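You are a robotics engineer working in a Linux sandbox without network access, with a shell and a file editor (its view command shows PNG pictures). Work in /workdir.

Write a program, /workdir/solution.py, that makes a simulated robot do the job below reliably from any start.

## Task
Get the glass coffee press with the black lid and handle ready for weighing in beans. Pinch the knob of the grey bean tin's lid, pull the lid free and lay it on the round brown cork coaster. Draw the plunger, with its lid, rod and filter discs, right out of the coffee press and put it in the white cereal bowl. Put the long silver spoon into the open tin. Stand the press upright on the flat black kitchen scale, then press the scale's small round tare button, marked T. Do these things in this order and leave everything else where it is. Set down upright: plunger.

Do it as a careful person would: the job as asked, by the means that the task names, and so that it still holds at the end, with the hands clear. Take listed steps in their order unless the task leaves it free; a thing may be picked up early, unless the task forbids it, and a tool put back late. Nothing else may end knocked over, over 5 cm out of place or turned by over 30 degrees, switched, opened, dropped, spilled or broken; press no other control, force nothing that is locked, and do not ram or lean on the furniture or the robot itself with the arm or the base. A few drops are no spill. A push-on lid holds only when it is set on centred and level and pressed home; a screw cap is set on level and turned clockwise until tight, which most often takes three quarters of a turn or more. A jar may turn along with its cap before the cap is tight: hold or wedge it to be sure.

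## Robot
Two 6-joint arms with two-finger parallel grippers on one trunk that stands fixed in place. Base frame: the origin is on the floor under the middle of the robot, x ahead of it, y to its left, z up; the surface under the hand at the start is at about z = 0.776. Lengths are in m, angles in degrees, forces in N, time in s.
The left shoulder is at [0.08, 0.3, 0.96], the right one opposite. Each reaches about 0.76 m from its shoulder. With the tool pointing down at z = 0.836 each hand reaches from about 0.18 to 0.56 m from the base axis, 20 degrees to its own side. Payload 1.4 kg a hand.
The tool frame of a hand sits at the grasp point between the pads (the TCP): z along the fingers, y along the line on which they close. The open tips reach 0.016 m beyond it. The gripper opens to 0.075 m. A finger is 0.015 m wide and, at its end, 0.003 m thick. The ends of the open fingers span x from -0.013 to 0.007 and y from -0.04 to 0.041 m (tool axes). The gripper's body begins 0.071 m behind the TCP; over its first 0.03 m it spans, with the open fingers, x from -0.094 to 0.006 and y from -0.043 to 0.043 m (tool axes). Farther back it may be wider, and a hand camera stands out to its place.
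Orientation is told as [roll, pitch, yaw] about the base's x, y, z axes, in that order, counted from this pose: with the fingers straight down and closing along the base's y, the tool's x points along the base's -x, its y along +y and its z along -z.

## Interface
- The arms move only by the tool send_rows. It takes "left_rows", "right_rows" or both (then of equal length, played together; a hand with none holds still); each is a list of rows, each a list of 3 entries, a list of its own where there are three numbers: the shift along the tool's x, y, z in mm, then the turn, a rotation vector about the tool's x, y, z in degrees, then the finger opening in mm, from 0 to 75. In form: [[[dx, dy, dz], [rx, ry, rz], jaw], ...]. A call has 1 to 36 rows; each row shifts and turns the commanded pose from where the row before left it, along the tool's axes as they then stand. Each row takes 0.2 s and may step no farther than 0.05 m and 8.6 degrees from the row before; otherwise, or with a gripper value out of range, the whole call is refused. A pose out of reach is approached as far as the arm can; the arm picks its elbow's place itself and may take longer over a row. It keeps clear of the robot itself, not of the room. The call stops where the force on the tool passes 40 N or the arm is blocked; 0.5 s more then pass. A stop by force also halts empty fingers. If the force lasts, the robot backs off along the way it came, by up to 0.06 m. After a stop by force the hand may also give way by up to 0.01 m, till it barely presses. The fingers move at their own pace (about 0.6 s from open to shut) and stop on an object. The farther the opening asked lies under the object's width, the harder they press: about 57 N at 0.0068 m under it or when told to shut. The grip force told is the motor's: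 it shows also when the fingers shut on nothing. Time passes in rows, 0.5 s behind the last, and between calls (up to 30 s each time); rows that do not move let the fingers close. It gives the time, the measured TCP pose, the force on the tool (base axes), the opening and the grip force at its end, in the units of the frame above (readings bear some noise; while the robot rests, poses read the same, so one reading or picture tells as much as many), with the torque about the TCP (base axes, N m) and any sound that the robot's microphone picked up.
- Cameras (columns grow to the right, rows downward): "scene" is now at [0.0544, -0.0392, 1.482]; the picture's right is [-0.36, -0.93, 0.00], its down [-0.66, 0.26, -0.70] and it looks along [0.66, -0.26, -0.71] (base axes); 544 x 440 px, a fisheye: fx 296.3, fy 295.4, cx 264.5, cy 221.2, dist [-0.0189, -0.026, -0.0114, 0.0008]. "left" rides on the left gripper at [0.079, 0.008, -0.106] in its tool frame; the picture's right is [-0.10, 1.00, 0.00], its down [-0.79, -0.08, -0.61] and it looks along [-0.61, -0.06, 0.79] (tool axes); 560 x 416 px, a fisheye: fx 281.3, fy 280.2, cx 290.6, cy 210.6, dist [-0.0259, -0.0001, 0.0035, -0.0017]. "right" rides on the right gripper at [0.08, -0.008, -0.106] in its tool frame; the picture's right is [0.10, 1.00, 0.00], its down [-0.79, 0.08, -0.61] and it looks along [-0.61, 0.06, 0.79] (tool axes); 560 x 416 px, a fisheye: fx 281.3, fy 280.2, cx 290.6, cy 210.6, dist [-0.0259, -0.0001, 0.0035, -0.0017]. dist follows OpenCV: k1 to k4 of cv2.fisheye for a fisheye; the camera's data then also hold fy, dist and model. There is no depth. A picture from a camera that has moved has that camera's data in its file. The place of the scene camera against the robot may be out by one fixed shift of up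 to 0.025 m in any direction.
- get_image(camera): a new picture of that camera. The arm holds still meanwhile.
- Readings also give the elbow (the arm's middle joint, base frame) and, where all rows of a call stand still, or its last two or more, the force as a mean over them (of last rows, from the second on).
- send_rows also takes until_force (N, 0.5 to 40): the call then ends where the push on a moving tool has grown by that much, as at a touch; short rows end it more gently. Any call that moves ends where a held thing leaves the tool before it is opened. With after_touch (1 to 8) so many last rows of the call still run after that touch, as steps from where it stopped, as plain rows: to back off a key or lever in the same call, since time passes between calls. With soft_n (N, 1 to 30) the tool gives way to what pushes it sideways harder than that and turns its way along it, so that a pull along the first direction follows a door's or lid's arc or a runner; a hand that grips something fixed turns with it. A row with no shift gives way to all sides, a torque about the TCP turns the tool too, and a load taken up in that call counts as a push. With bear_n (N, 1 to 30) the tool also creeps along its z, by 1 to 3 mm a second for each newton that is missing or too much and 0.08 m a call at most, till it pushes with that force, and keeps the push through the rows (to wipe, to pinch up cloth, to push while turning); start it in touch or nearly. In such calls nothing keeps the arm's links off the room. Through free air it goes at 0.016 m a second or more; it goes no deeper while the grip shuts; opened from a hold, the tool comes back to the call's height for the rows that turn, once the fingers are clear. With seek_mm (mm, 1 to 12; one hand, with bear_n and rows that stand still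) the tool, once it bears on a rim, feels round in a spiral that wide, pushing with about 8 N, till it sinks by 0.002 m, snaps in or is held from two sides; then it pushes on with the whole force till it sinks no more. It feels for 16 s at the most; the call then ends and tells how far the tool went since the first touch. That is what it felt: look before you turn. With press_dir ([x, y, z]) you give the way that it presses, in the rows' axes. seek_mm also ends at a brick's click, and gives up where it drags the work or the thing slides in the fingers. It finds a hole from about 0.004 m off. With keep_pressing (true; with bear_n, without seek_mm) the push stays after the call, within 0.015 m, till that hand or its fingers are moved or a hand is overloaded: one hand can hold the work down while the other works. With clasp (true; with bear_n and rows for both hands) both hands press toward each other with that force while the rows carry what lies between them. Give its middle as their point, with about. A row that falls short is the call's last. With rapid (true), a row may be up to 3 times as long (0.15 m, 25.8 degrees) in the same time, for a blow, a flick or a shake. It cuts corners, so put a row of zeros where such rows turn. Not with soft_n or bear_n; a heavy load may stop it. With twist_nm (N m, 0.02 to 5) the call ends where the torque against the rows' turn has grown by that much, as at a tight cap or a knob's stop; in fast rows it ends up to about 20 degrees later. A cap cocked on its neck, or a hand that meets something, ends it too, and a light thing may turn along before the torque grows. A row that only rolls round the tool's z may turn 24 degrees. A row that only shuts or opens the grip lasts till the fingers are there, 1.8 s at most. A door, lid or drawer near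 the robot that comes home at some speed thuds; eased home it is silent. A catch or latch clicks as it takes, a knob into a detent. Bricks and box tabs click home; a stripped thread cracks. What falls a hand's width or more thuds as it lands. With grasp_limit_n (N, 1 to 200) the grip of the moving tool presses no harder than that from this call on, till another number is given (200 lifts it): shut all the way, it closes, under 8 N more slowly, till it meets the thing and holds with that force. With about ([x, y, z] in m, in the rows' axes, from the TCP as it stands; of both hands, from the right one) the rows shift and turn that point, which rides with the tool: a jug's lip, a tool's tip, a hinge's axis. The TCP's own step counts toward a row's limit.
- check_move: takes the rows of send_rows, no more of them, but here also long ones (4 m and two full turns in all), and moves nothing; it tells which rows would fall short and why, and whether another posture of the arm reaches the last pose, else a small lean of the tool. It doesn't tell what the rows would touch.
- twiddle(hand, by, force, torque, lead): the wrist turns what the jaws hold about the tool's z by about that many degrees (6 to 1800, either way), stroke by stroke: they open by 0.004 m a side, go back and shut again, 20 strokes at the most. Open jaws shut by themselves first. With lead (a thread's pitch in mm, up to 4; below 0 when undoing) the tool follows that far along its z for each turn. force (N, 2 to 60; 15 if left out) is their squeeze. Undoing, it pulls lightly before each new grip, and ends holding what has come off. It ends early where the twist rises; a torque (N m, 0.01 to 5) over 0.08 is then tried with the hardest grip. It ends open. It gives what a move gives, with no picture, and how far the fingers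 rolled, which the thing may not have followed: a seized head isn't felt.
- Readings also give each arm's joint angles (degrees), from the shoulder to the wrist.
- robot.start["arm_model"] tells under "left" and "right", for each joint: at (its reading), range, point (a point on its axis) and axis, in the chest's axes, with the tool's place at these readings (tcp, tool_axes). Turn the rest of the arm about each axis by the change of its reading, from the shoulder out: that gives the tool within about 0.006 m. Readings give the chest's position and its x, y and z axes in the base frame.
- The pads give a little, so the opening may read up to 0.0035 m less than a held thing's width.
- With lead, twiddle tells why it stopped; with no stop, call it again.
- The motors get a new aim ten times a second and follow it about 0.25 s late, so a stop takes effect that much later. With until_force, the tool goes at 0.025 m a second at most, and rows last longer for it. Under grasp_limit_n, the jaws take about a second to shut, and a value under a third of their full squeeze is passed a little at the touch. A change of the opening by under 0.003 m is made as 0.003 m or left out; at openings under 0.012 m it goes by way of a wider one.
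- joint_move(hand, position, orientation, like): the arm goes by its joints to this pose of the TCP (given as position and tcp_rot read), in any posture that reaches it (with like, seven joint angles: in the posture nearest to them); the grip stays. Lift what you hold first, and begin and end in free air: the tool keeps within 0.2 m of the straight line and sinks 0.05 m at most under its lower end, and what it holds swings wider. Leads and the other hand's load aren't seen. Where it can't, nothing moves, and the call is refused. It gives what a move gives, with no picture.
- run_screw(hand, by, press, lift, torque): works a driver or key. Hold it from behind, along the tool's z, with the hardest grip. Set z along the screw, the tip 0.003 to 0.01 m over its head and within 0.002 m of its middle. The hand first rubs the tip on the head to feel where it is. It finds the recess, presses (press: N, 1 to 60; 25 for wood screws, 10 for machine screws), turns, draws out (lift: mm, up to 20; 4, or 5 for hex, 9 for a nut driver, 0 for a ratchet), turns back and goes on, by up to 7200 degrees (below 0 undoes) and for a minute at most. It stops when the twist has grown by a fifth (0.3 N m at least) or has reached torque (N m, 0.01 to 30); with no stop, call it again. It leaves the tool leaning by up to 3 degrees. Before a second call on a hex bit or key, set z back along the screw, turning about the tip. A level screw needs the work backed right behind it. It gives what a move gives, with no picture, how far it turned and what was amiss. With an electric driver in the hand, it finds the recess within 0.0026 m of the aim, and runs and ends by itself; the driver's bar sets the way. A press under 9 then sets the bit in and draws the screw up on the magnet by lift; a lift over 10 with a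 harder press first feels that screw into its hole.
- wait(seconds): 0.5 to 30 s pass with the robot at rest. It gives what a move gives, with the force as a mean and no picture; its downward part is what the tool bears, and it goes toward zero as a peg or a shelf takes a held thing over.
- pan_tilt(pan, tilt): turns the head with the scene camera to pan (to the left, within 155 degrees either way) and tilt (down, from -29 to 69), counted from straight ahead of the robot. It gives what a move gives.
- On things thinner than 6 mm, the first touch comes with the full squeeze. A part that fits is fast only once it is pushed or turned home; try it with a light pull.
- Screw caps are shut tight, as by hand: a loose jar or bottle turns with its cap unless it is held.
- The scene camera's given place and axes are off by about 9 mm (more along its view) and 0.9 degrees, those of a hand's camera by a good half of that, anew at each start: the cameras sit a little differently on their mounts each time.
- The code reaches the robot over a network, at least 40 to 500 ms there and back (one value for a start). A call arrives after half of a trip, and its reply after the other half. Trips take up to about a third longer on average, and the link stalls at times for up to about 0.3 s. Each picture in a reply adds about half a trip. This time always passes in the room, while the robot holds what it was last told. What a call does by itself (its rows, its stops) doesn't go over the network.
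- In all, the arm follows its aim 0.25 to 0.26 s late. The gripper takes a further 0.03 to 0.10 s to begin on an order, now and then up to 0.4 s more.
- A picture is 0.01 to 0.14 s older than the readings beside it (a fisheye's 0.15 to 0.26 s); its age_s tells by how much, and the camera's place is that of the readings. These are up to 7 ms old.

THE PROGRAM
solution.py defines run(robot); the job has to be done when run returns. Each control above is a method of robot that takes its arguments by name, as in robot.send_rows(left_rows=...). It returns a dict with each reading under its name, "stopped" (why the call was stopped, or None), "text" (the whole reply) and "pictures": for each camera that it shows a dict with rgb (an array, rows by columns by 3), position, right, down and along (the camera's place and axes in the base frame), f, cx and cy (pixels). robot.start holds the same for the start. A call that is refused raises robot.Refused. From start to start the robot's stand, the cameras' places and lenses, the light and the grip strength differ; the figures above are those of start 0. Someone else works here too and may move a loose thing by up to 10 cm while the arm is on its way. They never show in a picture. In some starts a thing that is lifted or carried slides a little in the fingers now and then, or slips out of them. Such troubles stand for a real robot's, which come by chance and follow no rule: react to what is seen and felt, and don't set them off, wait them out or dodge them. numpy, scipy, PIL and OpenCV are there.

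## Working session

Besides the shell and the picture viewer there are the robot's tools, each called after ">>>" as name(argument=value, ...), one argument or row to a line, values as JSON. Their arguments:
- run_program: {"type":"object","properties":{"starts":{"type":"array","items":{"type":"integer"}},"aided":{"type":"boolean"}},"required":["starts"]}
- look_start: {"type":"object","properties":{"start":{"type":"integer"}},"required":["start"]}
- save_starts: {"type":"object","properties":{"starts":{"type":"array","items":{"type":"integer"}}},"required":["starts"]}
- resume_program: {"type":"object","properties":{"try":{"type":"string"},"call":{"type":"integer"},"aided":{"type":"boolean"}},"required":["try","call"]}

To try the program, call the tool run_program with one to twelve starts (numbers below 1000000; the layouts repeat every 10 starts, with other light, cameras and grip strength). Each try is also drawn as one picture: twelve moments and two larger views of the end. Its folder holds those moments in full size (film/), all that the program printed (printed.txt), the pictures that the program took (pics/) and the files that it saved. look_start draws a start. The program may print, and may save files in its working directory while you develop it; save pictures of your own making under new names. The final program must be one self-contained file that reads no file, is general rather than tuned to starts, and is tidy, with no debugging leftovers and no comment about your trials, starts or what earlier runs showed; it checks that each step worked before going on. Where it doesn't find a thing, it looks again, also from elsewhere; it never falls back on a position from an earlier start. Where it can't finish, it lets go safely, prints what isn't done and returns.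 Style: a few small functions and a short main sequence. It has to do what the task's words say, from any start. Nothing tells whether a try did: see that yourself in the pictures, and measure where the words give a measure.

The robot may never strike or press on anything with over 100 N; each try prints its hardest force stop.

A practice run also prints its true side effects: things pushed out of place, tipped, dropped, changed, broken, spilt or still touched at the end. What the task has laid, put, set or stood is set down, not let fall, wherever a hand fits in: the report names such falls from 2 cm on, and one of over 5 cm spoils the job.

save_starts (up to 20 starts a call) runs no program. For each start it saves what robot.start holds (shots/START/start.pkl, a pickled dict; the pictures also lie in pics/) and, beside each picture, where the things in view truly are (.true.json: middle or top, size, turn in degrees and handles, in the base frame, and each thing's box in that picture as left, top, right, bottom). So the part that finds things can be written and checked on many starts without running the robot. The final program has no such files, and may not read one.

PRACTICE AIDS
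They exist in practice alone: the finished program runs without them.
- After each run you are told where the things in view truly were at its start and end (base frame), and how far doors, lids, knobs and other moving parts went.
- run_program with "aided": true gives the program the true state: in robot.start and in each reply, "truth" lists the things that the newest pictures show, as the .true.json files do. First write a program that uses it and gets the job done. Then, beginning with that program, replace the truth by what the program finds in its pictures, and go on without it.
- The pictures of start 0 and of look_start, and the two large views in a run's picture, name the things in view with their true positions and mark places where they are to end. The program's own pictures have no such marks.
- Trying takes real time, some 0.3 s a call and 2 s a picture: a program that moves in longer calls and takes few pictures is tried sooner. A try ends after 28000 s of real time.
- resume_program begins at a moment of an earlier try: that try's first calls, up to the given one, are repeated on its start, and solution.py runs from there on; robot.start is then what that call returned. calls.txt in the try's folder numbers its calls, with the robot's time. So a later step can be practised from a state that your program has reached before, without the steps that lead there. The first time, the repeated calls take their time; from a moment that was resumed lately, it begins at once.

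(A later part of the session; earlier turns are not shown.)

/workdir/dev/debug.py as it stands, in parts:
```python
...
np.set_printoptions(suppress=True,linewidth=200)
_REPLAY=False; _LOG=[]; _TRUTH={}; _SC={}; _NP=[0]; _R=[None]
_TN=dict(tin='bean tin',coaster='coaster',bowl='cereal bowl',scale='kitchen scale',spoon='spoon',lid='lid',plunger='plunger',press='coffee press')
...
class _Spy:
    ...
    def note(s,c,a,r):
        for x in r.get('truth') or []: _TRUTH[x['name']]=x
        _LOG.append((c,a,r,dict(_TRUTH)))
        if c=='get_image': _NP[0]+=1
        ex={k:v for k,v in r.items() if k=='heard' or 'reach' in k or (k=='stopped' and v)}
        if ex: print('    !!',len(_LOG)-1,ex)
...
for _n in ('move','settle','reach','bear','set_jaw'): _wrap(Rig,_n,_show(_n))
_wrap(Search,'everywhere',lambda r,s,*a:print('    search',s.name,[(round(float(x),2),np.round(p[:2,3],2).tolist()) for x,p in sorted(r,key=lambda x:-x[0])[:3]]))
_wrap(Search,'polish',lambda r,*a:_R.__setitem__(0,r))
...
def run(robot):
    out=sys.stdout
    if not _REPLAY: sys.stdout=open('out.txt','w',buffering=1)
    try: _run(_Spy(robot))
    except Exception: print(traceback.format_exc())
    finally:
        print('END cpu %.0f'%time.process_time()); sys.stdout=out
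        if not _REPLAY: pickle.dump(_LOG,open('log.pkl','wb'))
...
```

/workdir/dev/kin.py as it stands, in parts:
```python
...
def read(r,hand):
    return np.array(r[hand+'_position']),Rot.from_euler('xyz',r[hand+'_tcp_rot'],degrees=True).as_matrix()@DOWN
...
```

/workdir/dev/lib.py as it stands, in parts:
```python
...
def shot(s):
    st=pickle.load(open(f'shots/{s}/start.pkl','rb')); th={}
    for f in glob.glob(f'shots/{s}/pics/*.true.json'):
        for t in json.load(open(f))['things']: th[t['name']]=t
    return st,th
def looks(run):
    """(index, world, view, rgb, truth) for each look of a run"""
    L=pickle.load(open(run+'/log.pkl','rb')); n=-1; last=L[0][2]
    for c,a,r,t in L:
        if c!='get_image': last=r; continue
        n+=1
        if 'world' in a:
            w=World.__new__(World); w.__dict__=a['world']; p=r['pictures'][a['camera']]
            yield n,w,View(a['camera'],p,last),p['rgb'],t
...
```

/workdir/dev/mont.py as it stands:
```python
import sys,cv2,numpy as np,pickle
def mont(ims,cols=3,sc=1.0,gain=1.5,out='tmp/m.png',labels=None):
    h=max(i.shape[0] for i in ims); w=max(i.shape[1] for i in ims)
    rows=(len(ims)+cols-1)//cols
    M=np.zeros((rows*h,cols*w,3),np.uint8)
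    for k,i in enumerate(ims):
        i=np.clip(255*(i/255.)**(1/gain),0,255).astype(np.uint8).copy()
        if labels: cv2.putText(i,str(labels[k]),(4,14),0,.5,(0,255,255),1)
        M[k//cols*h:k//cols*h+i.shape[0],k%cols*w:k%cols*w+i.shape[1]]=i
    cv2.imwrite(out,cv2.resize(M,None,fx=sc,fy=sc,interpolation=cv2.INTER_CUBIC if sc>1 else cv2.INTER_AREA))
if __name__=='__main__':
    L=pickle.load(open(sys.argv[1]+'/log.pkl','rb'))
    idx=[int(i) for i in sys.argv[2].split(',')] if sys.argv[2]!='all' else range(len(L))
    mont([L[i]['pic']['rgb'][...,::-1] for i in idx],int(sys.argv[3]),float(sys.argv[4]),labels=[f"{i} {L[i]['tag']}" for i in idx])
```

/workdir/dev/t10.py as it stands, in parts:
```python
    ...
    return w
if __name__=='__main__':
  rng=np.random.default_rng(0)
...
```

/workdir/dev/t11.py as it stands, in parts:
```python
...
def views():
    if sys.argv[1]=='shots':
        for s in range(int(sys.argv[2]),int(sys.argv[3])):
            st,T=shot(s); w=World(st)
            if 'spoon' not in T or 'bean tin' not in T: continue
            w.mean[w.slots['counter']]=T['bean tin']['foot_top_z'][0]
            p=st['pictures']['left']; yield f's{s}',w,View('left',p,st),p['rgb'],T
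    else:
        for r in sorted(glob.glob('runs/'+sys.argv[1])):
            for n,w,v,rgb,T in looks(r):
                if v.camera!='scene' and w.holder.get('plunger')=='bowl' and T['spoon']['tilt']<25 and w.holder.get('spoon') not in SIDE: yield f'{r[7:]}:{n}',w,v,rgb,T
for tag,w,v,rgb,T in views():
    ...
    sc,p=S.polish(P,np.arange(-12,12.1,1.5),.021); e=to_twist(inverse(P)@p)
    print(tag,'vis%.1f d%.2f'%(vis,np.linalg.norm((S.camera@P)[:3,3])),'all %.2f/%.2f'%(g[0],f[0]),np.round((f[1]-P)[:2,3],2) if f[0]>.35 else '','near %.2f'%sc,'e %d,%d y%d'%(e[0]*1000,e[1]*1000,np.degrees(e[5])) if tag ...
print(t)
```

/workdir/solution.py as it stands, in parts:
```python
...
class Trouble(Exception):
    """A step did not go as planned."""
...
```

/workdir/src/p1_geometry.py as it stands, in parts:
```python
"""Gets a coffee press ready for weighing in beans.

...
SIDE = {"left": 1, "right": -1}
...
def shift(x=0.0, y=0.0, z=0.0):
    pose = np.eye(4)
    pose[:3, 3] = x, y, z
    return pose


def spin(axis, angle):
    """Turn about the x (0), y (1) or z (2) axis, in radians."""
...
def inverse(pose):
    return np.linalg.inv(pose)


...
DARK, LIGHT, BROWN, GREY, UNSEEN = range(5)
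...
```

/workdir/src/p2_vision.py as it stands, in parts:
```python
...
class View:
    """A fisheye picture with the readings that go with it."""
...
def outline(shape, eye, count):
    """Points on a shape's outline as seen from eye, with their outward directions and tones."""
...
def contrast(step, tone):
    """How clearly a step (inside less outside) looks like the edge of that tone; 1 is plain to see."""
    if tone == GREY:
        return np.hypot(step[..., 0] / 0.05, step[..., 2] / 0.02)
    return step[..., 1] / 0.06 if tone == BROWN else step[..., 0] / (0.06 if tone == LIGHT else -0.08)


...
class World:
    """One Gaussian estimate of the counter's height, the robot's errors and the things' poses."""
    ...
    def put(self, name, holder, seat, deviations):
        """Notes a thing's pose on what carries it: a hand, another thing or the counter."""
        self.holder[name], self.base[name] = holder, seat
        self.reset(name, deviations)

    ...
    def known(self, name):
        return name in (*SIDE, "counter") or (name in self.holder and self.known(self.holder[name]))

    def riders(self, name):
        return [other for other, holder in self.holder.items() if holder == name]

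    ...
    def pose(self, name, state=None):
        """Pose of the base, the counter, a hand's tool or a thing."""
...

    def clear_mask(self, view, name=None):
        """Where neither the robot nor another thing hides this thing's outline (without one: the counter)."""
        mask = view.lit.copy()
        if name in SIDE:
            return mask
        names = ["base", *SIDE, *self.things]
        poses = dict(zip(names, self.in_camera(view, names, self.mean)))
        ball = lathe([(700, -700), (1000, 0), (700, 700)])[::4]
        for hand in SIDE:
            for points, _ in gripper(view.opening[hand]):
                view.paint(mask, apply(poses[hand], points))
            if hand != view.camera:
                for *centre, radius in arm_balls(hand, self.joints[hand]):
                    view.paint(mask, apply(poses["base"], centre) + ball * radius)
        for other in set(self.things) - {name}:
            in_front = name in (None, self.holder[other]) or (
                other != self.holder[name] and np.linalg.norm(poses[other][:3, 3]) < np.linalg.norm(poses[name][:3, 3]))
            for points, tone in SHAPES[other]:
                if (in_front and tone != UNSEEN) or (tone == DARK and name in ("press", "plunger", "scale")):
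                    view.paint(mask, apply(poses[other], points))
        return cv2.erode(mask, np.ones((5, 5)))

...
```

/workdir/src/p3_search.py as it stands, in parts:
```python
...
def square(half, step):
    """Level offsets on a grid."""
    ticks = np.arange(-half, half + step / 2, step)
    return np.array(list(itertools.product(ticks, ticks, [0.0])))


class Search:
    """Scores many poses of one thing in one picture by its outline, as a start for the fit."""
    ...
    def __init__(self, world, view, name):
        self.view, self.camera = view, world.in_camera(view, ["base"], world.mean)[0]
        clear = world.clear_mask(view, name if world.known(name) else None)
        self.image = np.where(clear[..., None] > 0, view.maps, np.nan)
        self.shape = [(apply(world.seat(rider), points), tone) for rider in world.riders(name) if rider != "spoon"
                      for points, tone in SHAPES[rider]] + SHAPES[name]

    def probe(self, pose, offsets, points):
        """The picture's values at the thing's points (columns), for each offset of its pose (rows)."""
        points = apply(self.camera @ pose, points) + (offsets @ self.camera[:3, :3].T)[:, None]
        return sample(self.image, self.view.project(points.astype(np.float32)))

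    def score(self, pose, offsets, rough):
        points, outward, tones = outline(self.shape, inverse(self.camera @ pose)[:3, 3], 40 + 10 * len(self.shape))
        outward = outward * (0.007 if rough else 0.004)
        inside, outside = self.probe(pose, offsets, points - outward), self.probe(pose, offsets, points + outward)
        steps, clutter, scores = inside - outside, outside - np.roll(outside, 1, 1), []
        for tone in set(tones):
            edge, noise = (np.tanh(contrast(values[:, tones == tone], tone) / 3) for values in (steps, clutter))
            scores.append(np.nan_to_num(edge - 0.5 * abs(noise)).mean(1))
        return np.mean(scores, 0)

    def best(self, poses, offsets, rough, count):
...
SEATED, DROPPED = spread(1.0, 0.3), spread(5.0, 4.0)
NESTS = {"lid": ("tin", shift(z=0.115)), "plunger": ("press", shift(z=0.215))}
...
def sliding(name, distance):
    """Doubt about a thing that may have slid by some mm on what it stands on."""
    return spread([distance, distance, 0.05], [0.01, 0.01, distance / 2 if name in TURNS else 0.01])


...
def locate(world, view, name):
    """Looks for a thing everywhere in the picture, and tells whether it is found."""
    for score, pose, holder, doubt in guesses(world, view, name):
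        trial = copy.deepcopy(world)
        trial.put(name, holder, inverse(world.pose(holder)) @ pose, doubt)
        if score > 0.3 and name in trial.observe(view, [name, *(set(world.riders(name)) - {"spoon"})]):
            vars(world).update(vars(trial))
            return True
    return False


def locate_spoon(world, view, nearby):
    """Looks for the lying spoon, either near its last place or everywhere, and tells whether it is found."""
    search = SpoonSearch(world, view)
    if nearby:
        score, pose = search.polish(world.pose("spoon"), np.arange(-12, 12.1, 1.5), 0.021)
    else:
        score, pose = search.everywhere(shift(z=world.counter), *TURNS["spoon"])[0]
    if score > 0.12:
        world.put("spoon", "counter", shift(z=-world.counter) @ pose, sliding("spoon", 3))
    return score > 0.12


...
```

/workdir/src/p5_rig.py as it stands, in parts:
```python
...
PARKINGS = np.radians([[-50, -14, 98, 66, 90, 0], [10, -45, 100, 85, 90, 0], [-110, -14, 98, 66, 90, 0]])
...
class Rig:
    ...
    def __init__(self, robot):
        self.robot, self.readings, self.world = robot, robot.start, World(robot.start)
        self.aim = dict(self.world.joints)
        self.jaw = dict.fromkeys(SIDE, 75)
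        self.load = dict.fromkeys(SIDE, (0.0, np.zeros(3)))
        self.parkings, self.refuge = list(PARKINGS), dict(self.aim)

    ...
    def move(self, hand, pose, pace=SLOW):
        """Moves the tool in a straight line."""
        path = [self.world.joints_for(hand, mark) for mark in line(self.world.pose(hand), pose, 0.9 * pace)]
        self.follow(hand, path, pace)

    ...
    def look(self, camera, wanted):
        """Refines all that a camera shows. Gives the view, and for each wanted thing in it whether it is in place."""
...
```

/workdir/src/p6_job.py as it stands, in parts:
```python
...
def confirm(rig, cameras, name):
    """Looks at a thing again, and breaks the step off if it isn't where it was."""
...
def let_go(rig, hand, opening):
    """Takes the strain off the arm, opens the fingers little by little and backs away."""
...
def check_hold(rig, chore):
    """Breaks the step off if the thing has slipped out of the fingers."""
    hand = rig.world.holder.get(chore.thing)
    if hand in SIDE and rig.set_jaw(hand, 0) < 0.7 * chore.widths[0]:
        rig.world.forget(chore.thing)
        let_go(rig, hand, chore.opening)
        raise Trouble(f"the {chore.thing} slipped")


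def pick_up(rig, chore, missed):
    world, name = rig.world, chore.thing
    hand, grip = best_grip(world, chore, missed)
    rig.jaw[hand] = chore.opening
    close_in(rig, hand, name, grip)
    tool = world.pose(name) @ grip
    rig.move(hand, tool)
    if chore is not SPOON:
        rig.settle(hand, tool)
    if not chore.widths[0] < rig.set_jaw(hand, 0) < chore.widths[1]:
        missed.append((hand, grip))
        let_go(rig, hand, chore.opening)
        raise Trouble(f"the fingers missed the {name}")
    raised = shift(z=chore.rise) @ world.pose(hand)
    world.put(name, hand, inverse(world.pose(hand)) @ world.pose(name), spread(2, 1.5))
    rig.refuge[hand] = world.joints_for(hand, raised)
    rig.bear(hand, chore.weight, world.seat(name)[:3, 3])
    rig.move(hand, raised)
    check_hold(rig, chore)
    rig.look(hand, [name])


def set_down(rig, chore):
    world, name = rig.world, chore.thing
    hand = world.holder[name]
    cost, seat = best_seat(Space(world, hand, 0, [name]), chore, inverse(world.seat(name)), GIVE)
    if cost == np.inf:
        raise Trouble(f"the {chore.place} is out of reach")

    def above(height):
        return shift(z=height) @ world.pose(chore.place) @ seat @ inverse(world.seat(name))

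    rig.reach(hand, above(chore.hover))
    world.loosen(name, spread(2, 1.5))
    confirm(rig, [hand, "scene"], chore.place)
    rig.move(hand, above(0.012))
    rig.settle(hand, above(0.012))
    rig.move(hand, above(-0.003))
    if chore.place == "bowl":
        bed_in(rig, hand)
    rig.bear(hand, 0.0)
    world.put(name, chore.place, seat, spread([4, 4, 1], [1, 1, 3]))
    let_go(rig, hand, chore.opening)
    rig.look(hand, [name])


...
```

View /workdir/tmp/m.png

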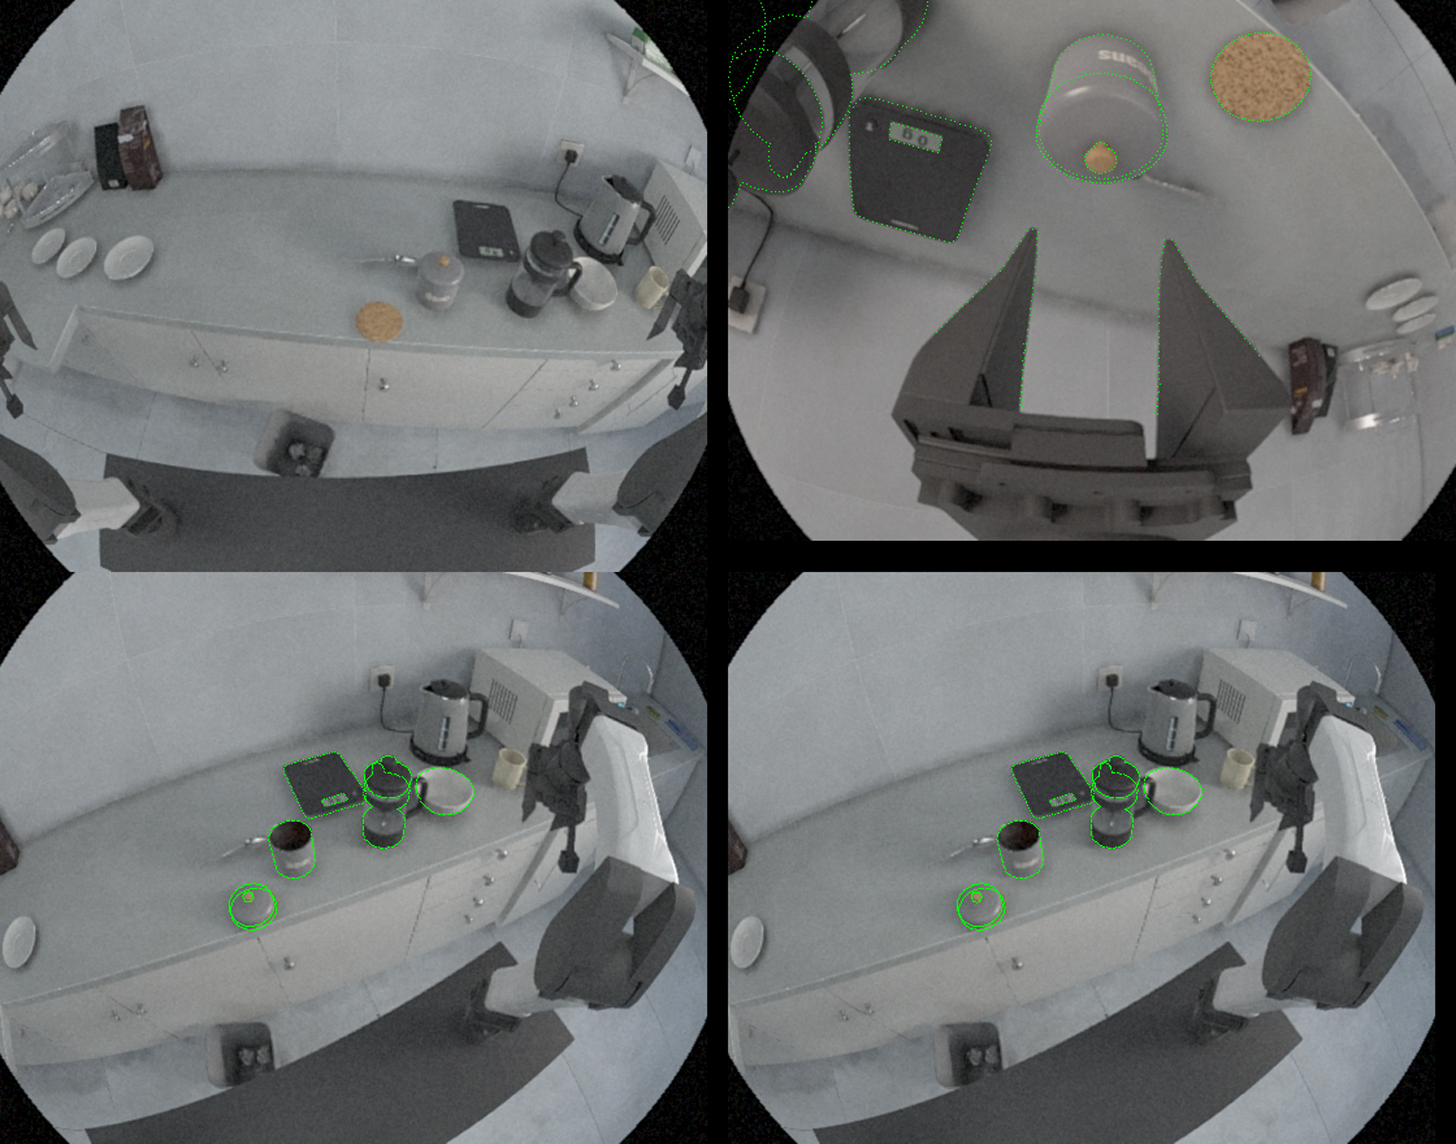

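```bash
cd /workdir && cat > dev/t12.py <<'EOF'
from lib import *
def views():
    for r in sorted(glob.glob('runs/01[46]*')):
        k=0
        for n,w,v,rgb,T in looks(r):
            if v.camera=='scene' and w.holder.get('press') in('counter',None) and w.holder.get('plunger') not in SIDE:
                k+=1
                if k in (1,3,8): yield f'{r[7:]}:{n}',w,v,T
    for s in range(0,60,2):
        st,T=shot(s); w=World(st)
        if 'plunger' not in T or 'coffee press' not in T: continue
        w.put('plunger',*NESTS['plunger'],SEATED)
        yield f's{s}',w,View('scene',st['pictures']['scene'],st),T
def raw(S,pose,offsets):
    points, outward, tones = outline(S.shape, inverse(S.camera @ pose)[:3, 3], 40 + 10 * len(S.shape))
    outward = outward * 0.004
    inside, outside = S.probe(pose, offsets, points - outward), S.probe(pose, offsets, points + outward)
    edge, noise = (np.tanh(contrast(values, DARK) / 3) for values in (inside - outside, outside - np.roll(outside, 1, 1)))
    return np.nan_to_num(edge - 0.5 * abs(noise)).sum(1).max(), len(points)
for tag,w,v,T in views():
    t=T['coffee press']; P=shift(*t['centre'][:2],w.counter)@spin(2,np.radians(t['yaw']))@shift(-.027)
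    S=Search(w,v,'press'); A=np.arange(-180,180,8)+4
    R=np.array([raw(S,P@spin(2,np.radians(a)),square(.036,.003)) for a in A]); near=abs(A)<14; far=abs(A)>25
    N=40+10*len(S.shape)
    f=lambda x:'%.2f/%.2f'%(x[near].max(),x[far].max())
    print(tag,'n %d-%d of %d'%(R[:,1].min(),R[near,1].mean(),N),'mean',f(R[:,0]/R[:,1]),'sqrt',f(R[:,0]/np.sqrt(R[:,1]*N)),'sum',f(R[:,0]/N),flush=True)
EOF
OMP_NUM_THREADS=1 python dev/t12.py
```

```text
4_start1:0 n 54-80 of 190 mean 0.61/0.39 sqrt 0.40/0.21 sum 0.26/0.12
4_start1:7 n 54-79 of 190 mean 0.46/0.24 sqrt 0.30/0.13 sum 0.19/0.07
4_start12:0 n 62-94 of 190 mean 0.57/0.54 sqrt 0.40/0.31 sum 0.28/0.19
4_start12:2 n 62-94 of 190 mean 0.36/0.30 sqrt 0.26/0.18 sum 0.18/0.11
4_start12:12 n 64-90 of 190 mean 0.33/0.34 sqrt 0.23/0.20 sum 0.17/0.12
4_start3:0 n 52-79 of 190 mean 0.54/0.27 sqrt 0.35/0.15 sum 0.22/0.08
4_start3:7 n 53-79 of 190 mean 0.42/0.22 sqrt 0.27/0.12 sum 0.17/0.06
4_start3:25 n 61-87 of 140 mean 0.53/0.23 sqrt 0.42/0.15 sum 0.33/0.10
4_start5:0 n 60-89 of 190 mean 0.59/0.53 sqrt 0.41/0.30 sum 0.28/0.17
4_start5:7 n 59-89 of 190 mean 0.44/0.30 sqrt 0.30/0.17 sum 0.21/0.10
6_start0:0 n 53-77 of 190 mean 0.58/0.32 sqrt 0.37/0.17 sum 0.24/0.09
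6_start0:7 n 52-78 of 190 mean 0.43/0.24 sqrt 0.28/0.13 sum 0.18/0.07
6_start0:24 n 60-85 of 140 mean 0.58/0.28 sqrt 0.46/0.19 sum 0.36/0.13
6_start2:0 n 52-79 of 190 mean 0.54/0.31 sqrt 0.35/0.17 sum 0.23/0.09
6_start2:7 n 52-79 of 190 mean 0.44/0.23 sqrt 0.28/0.12 sum 0.18/0.06
6_start2:24 n 59-86 of 140 mean 0.58/0.25 sqrt 0.46/0.17 sum 0.36/0.11
6_start4:0 n 55-79 of 190 mean 0.57/0.33 sqrt 0.37/0.18 sum 0.24/0.10
6_start4:7 n 55-78 of 190 mean 0.43/0.22 sqrt 0.28/0.12 sum 0.18/0.07
6_start4:26 n 59-87 of 140 mean 0.55/0.28 sqrt 0.44/0.19 sum 0.34/0.13
6_start6:0 n 53-78 of 190 mean 0.55/0.33 sqrt 0.36/0.18 sum 0.23/0.11
6_start6:7 n 52-76 of 190 mean 0.41/0.20 sqrt 0.26/0.11 sum 0.17/0.06
6_start6:24 n 60-84 of 140 mean 0.52/0.24 sqrt 0.40/0.16 sum 0.32/0.11
6_start8:0 n 53-77 of 190 mean 0.51/0.31 sqrt 0.33/0.17 sum 0.21/0.10
6_start8:7 n 53-79 of 190 mean 0.40/0.21 sqrt 0.26/0.11 sum 0.17/0.06
6_start8:24 n 61-87 of 140 mean 0.56/0.28 sqrt 0.44/0.19 sum 0.34/0.12
6_start9:0 n 60-88 of 190 mean 0.56/0.55 sqrt 0.38/0.32 sum 0.26/0.18
6_start9:7 n 58-87 of 190 mean 0.39/0.29 sqrt 0.26/0.16 sum 0.18/0.09
6_start9:18 n 61-91 of 140 mean 0.58/0.43 sqrt 0.47/0.28 sum 0.38/0.20
s0 n 52-75 of 190 mean 0.55/0.28 sqrt 0.35/0.15 sum 0.22/0.08
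s2 n 53-80 of 190 mean 0.61/0.37 sqrt 0.40/0.21 sum 0.26/0.11
s4 n 52-79 of 190 mean 0.54/0.31 sqrt 0.35/0.17 sum 0.22/0.11
s6 n 54-77 of 190 mean 0.57/0.34 sqrt 0.36/0.18 sum 0.23/0.10
s8 n 54-75 of 190 mean 0.46/0.31 sqrt 0.29/0.16 sum 0.18/0.09
s10 n 51-73 of 190 mean 0.49/0.25 sqrt 0.31/0.14 sum 0.19/0.08
s12 n 63-92 of 190 mean 0.52/0.51 sqrt 0.36/0.29 sum 0.25/0.18
s14 n 54-81 of 190 mean 0.51/0.27 sqrt 0.33/0.15 sum 0.22/0.08
s16 n 53-78 of 190 mean 0.54/0.29 sqrt 0.35/0.15 sum 0.23/0.08
s18 n 52-78 of 190 mean 0.57/0.37 sqrt 0.37/0.21 sum 0.24/0.12
s20 n 51-80 of 190 mean 0.59/0.32 sqrt 0.38/0.17 sum 0.25/0.09
s22 n 53-76 of 190 mean 0.55/0.26 sqrt 0.35/0.14 sum 0.22/0.09
s24 n 53-79 of 190 mean 0.57/0.33 sqrt 0.37/0.18 sum 0.24/0.11
s26 n 53-78 of 190 mean 0.53/0.29 sqrt 0.34/0.16 sum 0.22/0.09
s28 n 54-80 of 190 mean 0.61/0.37 sqrt 0.40/0.20 sum 0.26/0.11
s30 n 53-79 of 190 mean 0.52/0.29 sqrt 0.34/0.15 sum 0.21/0.08
s32 n 53-78 of 190 mean 0.50/0.22 sqrt 0.32/0.12 sum 0.21/0.07
s34 n 55-84 of 190 mean 0.01/0.07 sqrt 0.01/0.05 sum 0.00/0.03
s36 n 53-79 of 190 mean 0.47/0.24 sqrt 0.31/0.15 sum 0.20/0.09
s38 n 55-78 of 190 mean 0.54/0.38 sqrt 0.35/0.20 sum 0.23/0.11
s40 n 53-80 of 190 mean 0.48/0.30 sqrt 0.31/0.16 sum 0.20/0.09
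s42 n 53-80 of 190 mean 0.55/0.34 sqrt 0.36/0.18 sum 0.24/0.09
s44 n 54-80 of 190 mean 0.60/0.38 sqrt 0.39/0.20 sum 0.25/0.11
s46 n 53-76 of 190 mean 0.56/0.34 sqrt 0.36/0.18 sum 0.23/0.10
s48 n 54-79 of 190 mean 0.59/0.38 sqrt 0.38/0.20 sum 0.25/0.13
s50 n 54-78 of 190 mean 0.53/0.27 sqrt 0.34/0.15 sum 0.22/0.09
s52 n 53-80 of 190 mean 0.51/0.25 sqrt 0.33/0.13 sum 0.22/0.07
s54 n 56-84 of 190 mean 0.01/0.07 sqrt 0.01/0.05 sum 0.00/0.03
s56 n 53-79 of 190 mean 0.52/0.28 sqrt 0.34/0.15 sum 0.22/0.09
s58 n 54-77 of 190 mean 0.57/0.32 sqrt 0.37/0.18 sum 0.24/0.12
```

```bash
cd /workdir && python - <<'EOF'
import re
def sub(f,a,b):
    s=open(f).read(); assert s.count(a)==1,(f,a,s.count(a)); open(f,'w').write(s.replace(a,b))
f='src/p2_vision.py'
sub(f,'def clear_mask(self, view, name=None):','def clear_mask(self, view, name=None, spared=()):')
sub(f,'for other in set(self.things) - {name}:','for other in set(self.things) - {name, *spared}:')
f='src/p3_search.py'
sub(f,'clear = world.clear_mask(view, name if world.known(name) else None)','clear = world.clear_mask(view, name if world.known(name) else None, world.riders(name))')
sub(f,'''        points, outward, tones = outline(self.shape, inverse(self.camera @ pose)[:3, 3], 40 + 10 * len(self.shape))
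''','''        count = 40 + 10 * len(self.shape)
        points, outward, tones = outline(self.shape, inverse(self.camera @ pose)[:3, 3], count)
''')
sub(f,'return np.mean(scores, 0)\n','return np.mean(scores, 0) * min(2 * len(points) / count, 1)\n')
sub(f,'if score > 0.3 and name','if score > 0.27 and name')
sub(f,'''    if score > 0.12:
        world.put("spoon", "counter", shift(z=-world.counter) @ pose, sliding("spoon", 3))
    return score > 0.12''','''    found = score > (0.15 if nearby else 0.42)
    if found:
        world.put("spoon", "counter", shift(z=-world.counter) @ pose, sliding("spoon", 3))
    return found''')
f='src/p5_rig.py'
sub(f,'self.parkings, self.refuge = list(PARKINGS), dict(self.aim)','self.parkings, self.refuge, self.origin = list(PARKINGS), dict(self.aim), None')
f='src/p6_job.py'
sub(f,'''    raised = shift(z=chore.rise) @ world.pose(hand)
''','''    raised, rig.origin = shift(z=chore.rise) @ world.pose(hand), (world.holder[name], world.seat(name))
''')
sub(f,'''    if cost == np.inf:
        raise Trouble(f"the {chore.place} is out of reach")

    def above''','''    if cost == np.inf:
        return False

    def above''')
sub(f,'''    confirm(rig, [hand, "scene"], chore.place)
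''','''    confirm(rig, [hand, "scene"], chore.place)
    rig.move(hand, above(chore.hover))
''')
sub(f,'''    let_go(rig, hand, chore.opening)
    rig.look(hand, [name])

''','''    let_go(rig, hand, chore.opening)
    rig.look(hand, [name])
    return True


def put_back(rig, chore):
    place, seat = rig.origin
    set_down(rig, replace(chore, place=place, seats=[(0, seat)], hover=chore.rise))

''')
sub(f,'''    set_down(rig, chore)
    return False
''','''    if not set_down(rig, chore):
        put_back(rig, chore)
    return False
''')
EOF
cat src/p*.py dev/debug.py > solution.py && python -c "import solution"
```

```text
(no output)
```

>>> run_program(
  starts=[9,11,12,7,13,14],
  aided=true,
)

```text
start 9: the program ran to its end; ended at 13 s after 8 calls; force stops 0; side effects: none; picture: runs/017_start9/film.png
truly, at the start (base frame, m): bean tin middle [0.569, -0.204, 0.827], turned -97.0 degrees; plunger middle [0.543, -0.422, 0.905], turned -97.0 degrees; cereal bowl middle [0.551, -0.605, 0.816], turned -97.0 degrees; spoon middle [0.664, -0.084, 0.791], turned -97.0 degrees; coffee press middle [0.54, -0.449, 0.868], turned -97.0 degrees; kitchen scale pan top [0.788, -0.381, 0.8], turned -97.0 degrees; lid middle [0.569, -0.204, 0.88], turned -97.0 degrees; coaster middle [0.499, -0.075, 0.785], turned -97.0 degrees; clear plastic bag middle [0.731, 0.31, 0.782], its own corners [[0.602, 0.469, 0.784], [0.603, 0.145, 0.783], [0.861, 0.145, 0.784], [0.86, 0.47, 0.784]], 100% lying open; kitchen scale middle [0.77, -0.379, 0.791], turned -97.0 degrees; saucer middle [0.695, 0.582, 0.792], turned -17.0 degrees
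truly, at the end (base frame, m): bean tin middle [0.569, -0.204, 0.827], turned -97.0 degrees; plunger middle [0.543, -0.422, 0.905], turned -97.0 degrees; cereal bowl middle [0.551, -0.605, 0.816], turned -97.0 degrees; spoon middle [0.664, -0.084, 0.791], turned -97.0 degrees; coffee press middle [0.54, -0.449, 0.868], turned -97.0 degrees; kitchen scale pan top [0.788, -0.381, 0.8], turned -97.0 degrees

start 11: the program ran to its end; ended at 11 s after 8 calls; force stops 0; side effects: none; picture: runs/017_start11/film.png
truly, at the start (base frame, m): bean tin middle [0.584, -0.191, 0.826], turned -95.0 degrees; plunger middle [0.565, -0.41, 0.905], turned -95.0 degrees; cereal bowl middle [0.58, -0.592, 0.815], turned -95.0 degrees; spoon middle [0.675, -0.068, 0.79], turned -95.0 degrees; coffee press middle [0.563, -0.437, 0.868], turned -95.0 degrees; kitchen scale pan top [0.808, -0.361, 0.799], turned -95.0 degrees; lid middle [0.584, -0.191, 0.879], turned -95.0 degrees; coaster middle [0.509, -0.064, 0.784], turned -95.0 degrees; clear plastic bag middle [0.728, 0.328, 0.782], its own corners [[0.593, 0.483, 0.784], [0.605, 0.159, 0.783], [0.863, 0.168, 0.784], [0.851, 0.493, 0.783]], 100% lying open; kitchen scale middle [0.79, -0.359, 0.79], turned -95.0 degrees; saucer middle [0.682, 0.599, 0.792], turned -15.0 degrees
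truly, at the end (base frame, m): bean tin middle [0.584, -0.191, 0.826], turned -95.0 degrees; plunger middle [0.565, -0.41, 0.905], turned -95.0 degrees; cereal bowl middle [0.58, -0.592, 0.815], turned -95.0 degrees; spoon middle [0.675, -0.068, 0.79], turned -95.0 degrees; coffee press middle [0.563, -0.437, 0.868], turned -95.0 degrees; kitchen scale pan top [0.808, -0.361, 0.799], turned -95.0 degrees

start 12: the program ran to its end; ended at 16 s after 8 calls; force stops 0; side effects: none; picture: runs/017_start12/film.png
truly, at the start (base frame, m): bean tin middle [0.252, 0.597, 0.828], turned -4.0 degrees; plunger middle [0.471, 0.58, 0.906], turned -4.0 degrees; cereal bowl middle [0.653, 0.597, 0.817], turned -4.0 degrees; spoon middle [0.129, 0.687, 0.792], turned -4.0 degrees; coffee press middle [0.498, 0.578, 0.869], turned -4.0 degrees; kitchen scale pan top [0.42, 0.823, 0.801], turned -4.0 degrees; kitchen scale tare button middle [0.467, 0.715, 0.802], slid to -0.0 (shut 0.0, open 0.002); lid middle [0.252, 0.597, 0.881], turned -4.0 degrees; coaster middle [0.126, 0.522, 0.786], turned -4.0 degrees; kitchen scale middle [0.418, 0.805, 0.792], turned -4.0 degrees
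truly, at the end (base frame, m): bean tin middle [0.252, 0.597, 0.828], turned -4.0 degrees; plunger middle [0.471, 0.58, 0.906], turned -4.0 degrees; cereal bowl middle [0.653, 0.597, 0.817], turned -4.0 degrees; spoon middle [0.129, 0.687, 0.792], turned -4.0 degrees; coffee press middle [0.498, 0.578, 0.869], turned -4.0 degrees; kitchen scale pan top [0.42, 0.823, 0.801], turned -4.0 degrees; kitchen scale tare button middle [0.467, 0.715, 0.802], slid to -0.0 (shut 0.0, open 0.002); lid middle [0.252, 0.597, 0.881], turned -4.0 degrees; coaster middle [0.126, 0.522, 0.786], turned -4.0 degrees; kitchen scale middle [0.418, 0.805, 0.792], turned -4.0 degrees
truly, parts that move: kitchen scale tare button slides from 0 (shut) to 2 (open) mm: -0 at the start, -0 to -0 on the way, -0 at the end

start 7: the program ran to its end; ended at 12 s after 8 calls; force stops 0; side effects: none; picture: runs/017_start7/film.png
truly, at the start (base frame, m): bean tin middle [0.494, 0.117, 0.816], turned -88.0 degrees; plunger middle [0.502, -0.103, 0.894], turned -88.0 degrees; cereal bowl middle [0.538, -0.282, 0.805], turned -88.0 degrees; spoon middle [0.57, 0.25, 0.78], turned -88.0 degrees; coffee press middle [0.503, -0.13, 0.858], turned -88.0 degrees; kitchen scale pan top [0.737, -0.025, 0.789], turned -88.0 degrees; kitchen scale tare button middle [0.635, -0.083, 0.79], slid to -0.0 (shut 0.0, open 0.002); coaster middle [0.405, 0.234, 0.774], turned -88.0 degrees; lid middle [0.494, 0.117, 0.869], turned -88.0 degrees; mug middle [0.546, -0.532, 0.819], turned -148.0 degrees; top cutlery unit drawer middle [0.612, -0.423, 0.652], slid to 0.0 (shut 0.0, open 0.437); kettle middle [0.749, -0.437, 0.885], turned -108.0 degrees; kettle lid middle [0.758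, -0.411, 0.986], turned to -0.0 degrees (shut 0.0, open 82.0); kettle base middle [0.759, -0.407, 0.783], turned -108.0 degrees; clear plastic bag middle [0.576, 0.649, 0.772], its own corners [[0.423, 0.787, 0.773], [0.474, 0.466, 0.772], [0.729, 0.507, 0.774], [0.678, 0.828, 0.773]], 100% lying open; mug middle [0.493, -0.722, 0.819], turned -88.0 degrees
truly, at the end (base frame, m): bean tin middle [0.494, 0.117, 0.816], turned -88.0 degrees; plunger middle [0.502, -0.103, 0.894], turned -88.0 degrees; cereal bowl middle [0.538, -0.282, 0.805], turned -88.0 degrees; spoon middle [0.57, 0.25, 0.78], turned -88.0 degrees; coffee press middle [0.503, -0.13, 0.858], turned -88.0 degrees; kitchen scale pan top [0.737, -0.025, 0.789], turned -88.0 degrees; kitchen scale tare button middle [0.635, -0.083, 0.79], slid to -0.0 (shut 0.0, open 0.002); mug middle [0.493, -0.722, 0.819], turned -88.0 degrees; mug middle [0.546, -0.532, 0.819], turned -148.0 degrees; coaster middle [0.405, 0.234, 0.774], turned -88.0 degrees
truly, parts that move: kitchen scale tare button slides from 0 (shut) to 2 (open) mm: -0 at the start, -0 to -0 on the way, -0 at the end; top cutlery unit drawer slides from 0 (shut) to 437 (open) mm: 0 at the start, 0 to 0 on the way, 0 at the end; kettle lid turns from 0 (shut) to 82 (open) degrees: -0 at the start, -0 to -0 on the way, -0 at the end; second cutlery unit drawer slides from 0 (shut) to 437 (open) mm: 0 at the start, 0 to 0 on the way, 0 at the end

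start 13: the program ran to its end; ended at 12 s after 8 calls; force stops 0; side effects: none; picture: runs/017_start13/film.png
truly, at the start (base frame, m): bean tin middle [0.472, 0.111, 0.809], turned -96.0 degrees; plunger middle [0.451, -0.108, 0.887], turned -96.0 degrees; cereal bowl middle [0.463, -0.29, 0.798], turned -96.0 degrees; spoon middle [0.564, 0.233, 0.773], turned -96.0 degrees; coffee press middle [0.448, -0.135, 0.85], turned -96.0 degrees; kitchen scale pan top [0.694, -0.062, 0.782], turned -96.0 degrees; kitchen scale tare button middle [0.585, -0.106, 0.783], slid to -0.0 (shut 0.0, open 0.002); coaster middle [0.399, 0.239, 0.767], turned -96.0 degrees; lid middle [0.472, 0.111, 0.862], turned -96.0 degrees; mug middle [0.438, -0.539, 0.811], turned -156.0 degrees; top cutlery unit drawer middle [0.517, -0.44, 0.645], slid to 0.0 (shut 0.0, open 0.437); kettle middle [0.651, -0.472, 0.878], turned -116.0 degrees; kettle lid middle [0.664, -0.447, 0.979], turned to -0.0 degrees (shut 0.0, open 82.0); kettle base middle [0.665, -0.444, 0.775], turned -116.0 degrees; kitchen scale middle [0.676, -0.06, 0.773], turned -96.0 degrees; second cutlery unit drawer middle [0.517, -0.44, 0.515], slid to 0.0 (shut 0.0, open 0.437)
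truly, at the end (base frame, m): bean tin middle [0.472, 0.111, 0.809], turned -96.0 degrees; plunger middle [0.451, -0.108, 0.887], turned -96.0 degrees; cereal bowl middle [0.463, -0.29, 0.798], turned -96.0 degrees; spoon middle [0.564, 0.233, 0.773], turned -96.0 degrees; coffee press middle [0.448, -0.135, 0.85], turned -96.0 degrees; kitchen scale pan top [0.694, -0.062, 0.782], turned -96.0 degrees; kitchen scale tare button middle [0.585, -0.106, 0.783], slid to -0.0 (shut 0.0, open 0.002); mug middle [0.438, -0.539, 0.811], turned -156.0 degrees; mug middle [0.36, -0.72, 0.811], turned -96.0 degrees; microwave door middle [0.444, -0.82, 0.905], turned to 0.0 degrees (shut 0.0, open 100.0); kettle switch middle [0.554, -0.452, 0.802], turned to 0.0 degrees (shut 0.0, open 14.0); coaster middle [0.399, 0.239, 0.767], turned -96.0 degrees; kettle lid middle [0.664, -0.447, 0.979], turned to -0.0 degrees (shut 0.0, open 82.0)
truly, parts that move: kitchen scale tare button slides from 0 (shut) to 2 (open) mm: -0 at the start, -0 to -0 on the way, -0 at the end; top cutlery unit drawer slides from 0 (shut) to 437 (open) mm: 0 at the start, 0 to 0 on the way, 0 at the end; kettle lid turns from 0 (shut) to 82 (open) degrees: -0 at the start, -0 to -0 on the way, -0 at the end; second cutlery unit drawer slides from 0 (shut) to 437 (open) mm: 0 at the start, 0 to 0 on the way, 0 at the end; microwave door turns from 0 (shut) to 100 (open) degrees: 0 at the start, 0 to 0 on the way, 0 at the end; kettle switch turns from 0 (shut) to 14 (open) degrees: 0 at the start, 0 to 0 on the way, 0 at the end

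start 14: the program ran to its end; ended at 12 s after 8 calls; force stops 0; side effects: none; picture: runs/017_start14/film.png
truly, at the start (base frame, m): bean tin middle [0.493, 0.105, 0.818], turned -90.0 degrees; plunger middle [0.494, -0.115, 0.897], turned -90.0 degrees; cereal bowl middle [0.525, -0.295, 0.807], turned -90.0 degrees; spoon middle [0.573, 0.236, 0.782], turned -90.0 degrees; coffee press middle [0.494, -0.142, 0.86], turned -90.0 degrees; kitchen scale pan top [0.732, -0.044, 0.791], turned -90.0 degrees; kitchen scale tare button middle [0.628, -0.099, 0.792], slid to -0.0 (shut 0.0, open 0.002); coaster middle [0.408, 0.225, 0.776], turned -90.0 degrees; lid middle [0.493, 0.105, 0.871], turned -90.0 degrees; mug middle [0.526, -0.545, 0.821], turned -150.0 degrees; top cutlery unit drawer middle [0.594, -0.438, 0.654], slid to 0.0 (shut 0.0, open 0.437); kettle middle [0.731, -0.457, 0.887], turned -110.0 degrees; kettle base middle [0.741, -0.427, 0.785], turned -110.0 degrees; kettle lid middle [0.741, -0.43, 0.988], turned to -0.0 degrees (shut 0.0, open 82.0); clear plastic bag middle [0.591, 0.635, 0.774], its own corners [[0.443, 0.778, 0.775], [0.484, 0.455, 0.775], [0.74, 0.488, 0.776], [0.699, 0.81, 0.775]], 100% lying open; kitchen scale middle [0.714, -0.044, 0.782], turned -90.0 degrees
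truly, at the end (base frame, m): bean tin middle [0.493, 0.105, 0.818], turned -90.0 degrees; plunger middle [0.494, -0.115, 0.897], turned -90.0 degrees; cereal bowl middle [0.525, -0.295, 0.807], turned -90.0 degrees; spoon middle [0.573, 0.236, 0.782], turned -90.0 degrees; coffee press middle [0.494, -0.142, 0.86], turned -90.0 degrees; kitchen scale pan top [0.732, -0.044, 0.791], turned -90.0 degrees; kitchen scale tare button middle [0.628, -0.099, 0.792], slid to -0.0 (shut 0.0, open 0.002); mug middle [0.526, -0.545, 0.821], turned -150.0 degrees; mug middle [0.466, -0.733, 0.821], turned -90.0 degrees
truly, parts that move: kitchen scale tare button slides from 0 (shut) to 2 (open) mm: -0 at the start, -0 to -0 on the way, -0 at the end; top cutlery unit drawer slides from 0 (shut) to 437 (open) mm: 0 at the start, 0 to 0 on the way, 0 at the end; kettle lid turns from 0 (shut) to 82 (open) degrees: -0 at the start, -0 to -0 on the way, -0 at the end
```

```bash
cd /workdir && tail -8 runs/017_start9/out.txt | cut -c1-200
sed -i "s/print('    search',s.name,/print('    search',/" dev/debug.py
cat > dev/smoke.py <<'EOF'
"""replays a logged run's pictures against solution.py with a perfect kinematic arm; catches crashes"""
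import sys,pickle,os
os.chdir('/workdir'); L=pickle.load(open(sys.argv[1]+'/log.pkl','rb'))
src=open('solution.py').read().replace('_REPLAY=False','_REPLAY=True'); G={'__name__':'sol'}
import types; m=types.ModuleType('sol'); sys.modules['sol']=m; exec(compile(src,'solution.py','exec'),m.__dict__)
class R:
    class Refused(Exception): pass
    start=L[0][2]; i=0
    def __getattr__(s,c):
        def f(**a):
            if c=='get_image':
                while True:
                    s.i+=1
                    if s.i>=len(L): raise SystemExit('log over')
                    if L[s.i][0]=='get_image': break
                if L[s.i][1]['camera']!=a['camera']: raise SystemExit('diverged at %d'%s.i)
                return L[s.i][2]
            if s.i+1<len(L) and L[s.i+1][0]!='get_image': s.i+=1
            k=s.i
            while L[k][0]=='get_image': k-=1
            return L[k][2]
        return f
m.run(R())
EOF
cat src/p*.py dev/debug.py > solution.py; OMP_NUM_THREADS=1 python dev/smoke.py runs/016_start9 | grep -vE '^    \.' | cut -c1-150 | head -40
```

```text
    r=old(*a,**k); after(r,*a,**k); return r
                   ~~~~~^^^^^^^^^^
  File "solution.py", line 1231, in <lambda>
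    _wrap(Search,'everywhere',lambda r,s,*a:print('    search',s.name,[(round(float(x),2),np.round(p[:2,3],2).tolist()) for x,p in sorted(r,key=lambda x:-x[0])[:3]]))
                                                               ^^^^^^
AttributeError: 'Search' object has no attribute 'name'

END cpu 3
  look 0 scene  
    search [(0.51, [0.55, -0.43]), (0.16, [0.17, 0.05]), (0.15, [0.53, -0.44])]
  locate press True counter press:0.83/165(9,-6,-2 y0) plunger:0.97/44(9,-6,-3) 
    search [(0.73, [0.78, -0.38]), (0.44, [0.78, -0.36]), (0.42, [0.61, -0.36])]
  locate scale True counter scale:0.83/114(21,-6,-2 y0) 
    search [(0.6, [0.57, -0.21]), (0.27, [0.2, 0.07]), (0.21, [0.7, -0.79])]
  locate tin True counter tin:0.79/38(6,-1,-2) lid:0.70/133(7,-1,-2) 
    search [(0.93, [0.5, -0.08]), (0.22, [0.64, -1.01]), (0.17, [0.56, -0.88])]
  locate coaster True counter coaster:0.97/95(3,2,-2) 
    search [(0.48, [0.56, -0.62]), (0.37, [0.66, 0.57]), (0.32, [0.75, -0.77])]
  locate bowl True counter bowl:0.77/69(10,-15,-3) 
  not yet lid
GRIP lid right z [ 0.41  0.11 -0.91] cpu 9
  look 1 right right:0.91/110 lid:0.62/134(5,2,-5) press:0.54/38(6,-2,-5 y0) scale:0.79/115(10,1,-6 y0) tin:0.70/36(5,2,-6) coaster:0.97/95(2,3,-6) 
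  look 2 right right:0.87/109 lid:0.66/135(3,2,-4) scale:0.86/120(8,1,-5 y0) tin:0.74/41(4,2,-5) coaster:0.95/95(1,3,-5) 
    !! 18 {'heard': 'pop'}
  look 3 right lid:0.82/106(2,2,-3) scale:0.84/120(8,1,-6 y0) tin:0.51/38(4,4,-6) coaster:0.94/67(1,3,-6) 
  look 4 right lid:0.80/104(0,2,-4) tin:0.73/57(3,4,-5) coaster:0.93/51(0,3,-5) 
  look 5 scene lid:0.77/57(0,3,-4) plunger:0.86/28(5,-3,-4) scale:0.92/32(7,1,-4 y0) coaster:0.94/33(0,3,-4) bowl:0.84/49(6,-9,-4) 
  released lid(-3,3,-4) plunger(5,-3,-4) press(5,-2,-4 y0) scale(7,1,-4 y0) tin(3,4,-4) coaster(-3,8,-4) bowl(6,-9,-4)
  look 6 right right:0.91/110 lid:0.78/134(1,2,-5) tin:0.75/75(3,4,-4) coaster:0.19/39w0.23(-3,7,-4) 
  look 7 scene lid:0.72/134(2,3,-5) plunger:0.94/40(5,-3,-4) press:0.79/159(5,-2,-4 y0) scale:0.77/104(7,1,-5 y0) tin:0.63/95(3,4,-5) bowl:0.81/69(6,-
DONE lid
  look 8 scene lid:0.71/134(1,3,-5) plunger:0.97/41(5,-3,-5) press:0.79/156(5,-2,-4 y0) scale:0.76/108(7,1,-5 y0) tin:0.66/95(3,4,-5) bowl:0.80/71(6,-
  not yet plunger
GRIP plunger right z [ 0.    0.82 -0.57] cpu 11
  look 9 right right:0.81/108 plunger:0.77/80(6,-1,-4) press:0.75/102(6,-1,-4 y0) scale:0.81/76(7,1,-4 y0) tin:0.69/35(3,4,-4) bowl:0.75/41(7,-7,-4) 
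  look 10 right right:0.78/108 plunger:0.73/88(4,-1,-3) press:0.63/73(4,-1,-3 y0) scale:0.82/61(7,1,-4 y0) bowl:0.73/35(7,-5,-4) 
  look 11 right plunger:0.82/112(3,1,-2) 
  look 12 right plunger:0.72/112(6,1,0) scale:0.75/35(7,1,-4 y0) 
  look 13 scene lid:0.75/134(1,3,-4) plunger:0.95/35(5,0,1) press:0.78/200(5,-1,-4 y0) scale:0.75/108(7,1,-4 y0) tin:0.69/95(3,4,-4) bowl:0.71/70(7,-5
  released lid(1,3,-4) plunger(5,-4,-5 t0/3) press(5,-1,-4 y0) scale(7,1,-4 y0) tin(3,4,-4) coaster(-2,8,-4) bowl(7,-5,-4)
  look 14 right right:0.74/107 plunger:0.63/125(6,-3,-3 t1/3) scale:0.71/29(7,2,-3 y0) bowl:0.93/39(8,-4,-3) 
  look 15 scene lid:0.74/134(1,4,-3) plunger:0.72/99(6,-3,-3 t1/3) press:0.80/199(5,-1,-3 y0) scale:0.73/108(7,1,-3 y0) tin:0.72/95(3,4,-3) bowl:0.86/
DONE plunger
  look 16 scene lid:0.74/134(1,4,-3) plunger:0.70/100(7,-4,-3 t1/3) press:0.81/199(5,-1,-3 y0) scale:0.74/108(7,1,-3 y0) tin:0.72/95(3,4,-3) bowl:0.84
  not yet spoon
END cpu 13diverged at 72
```

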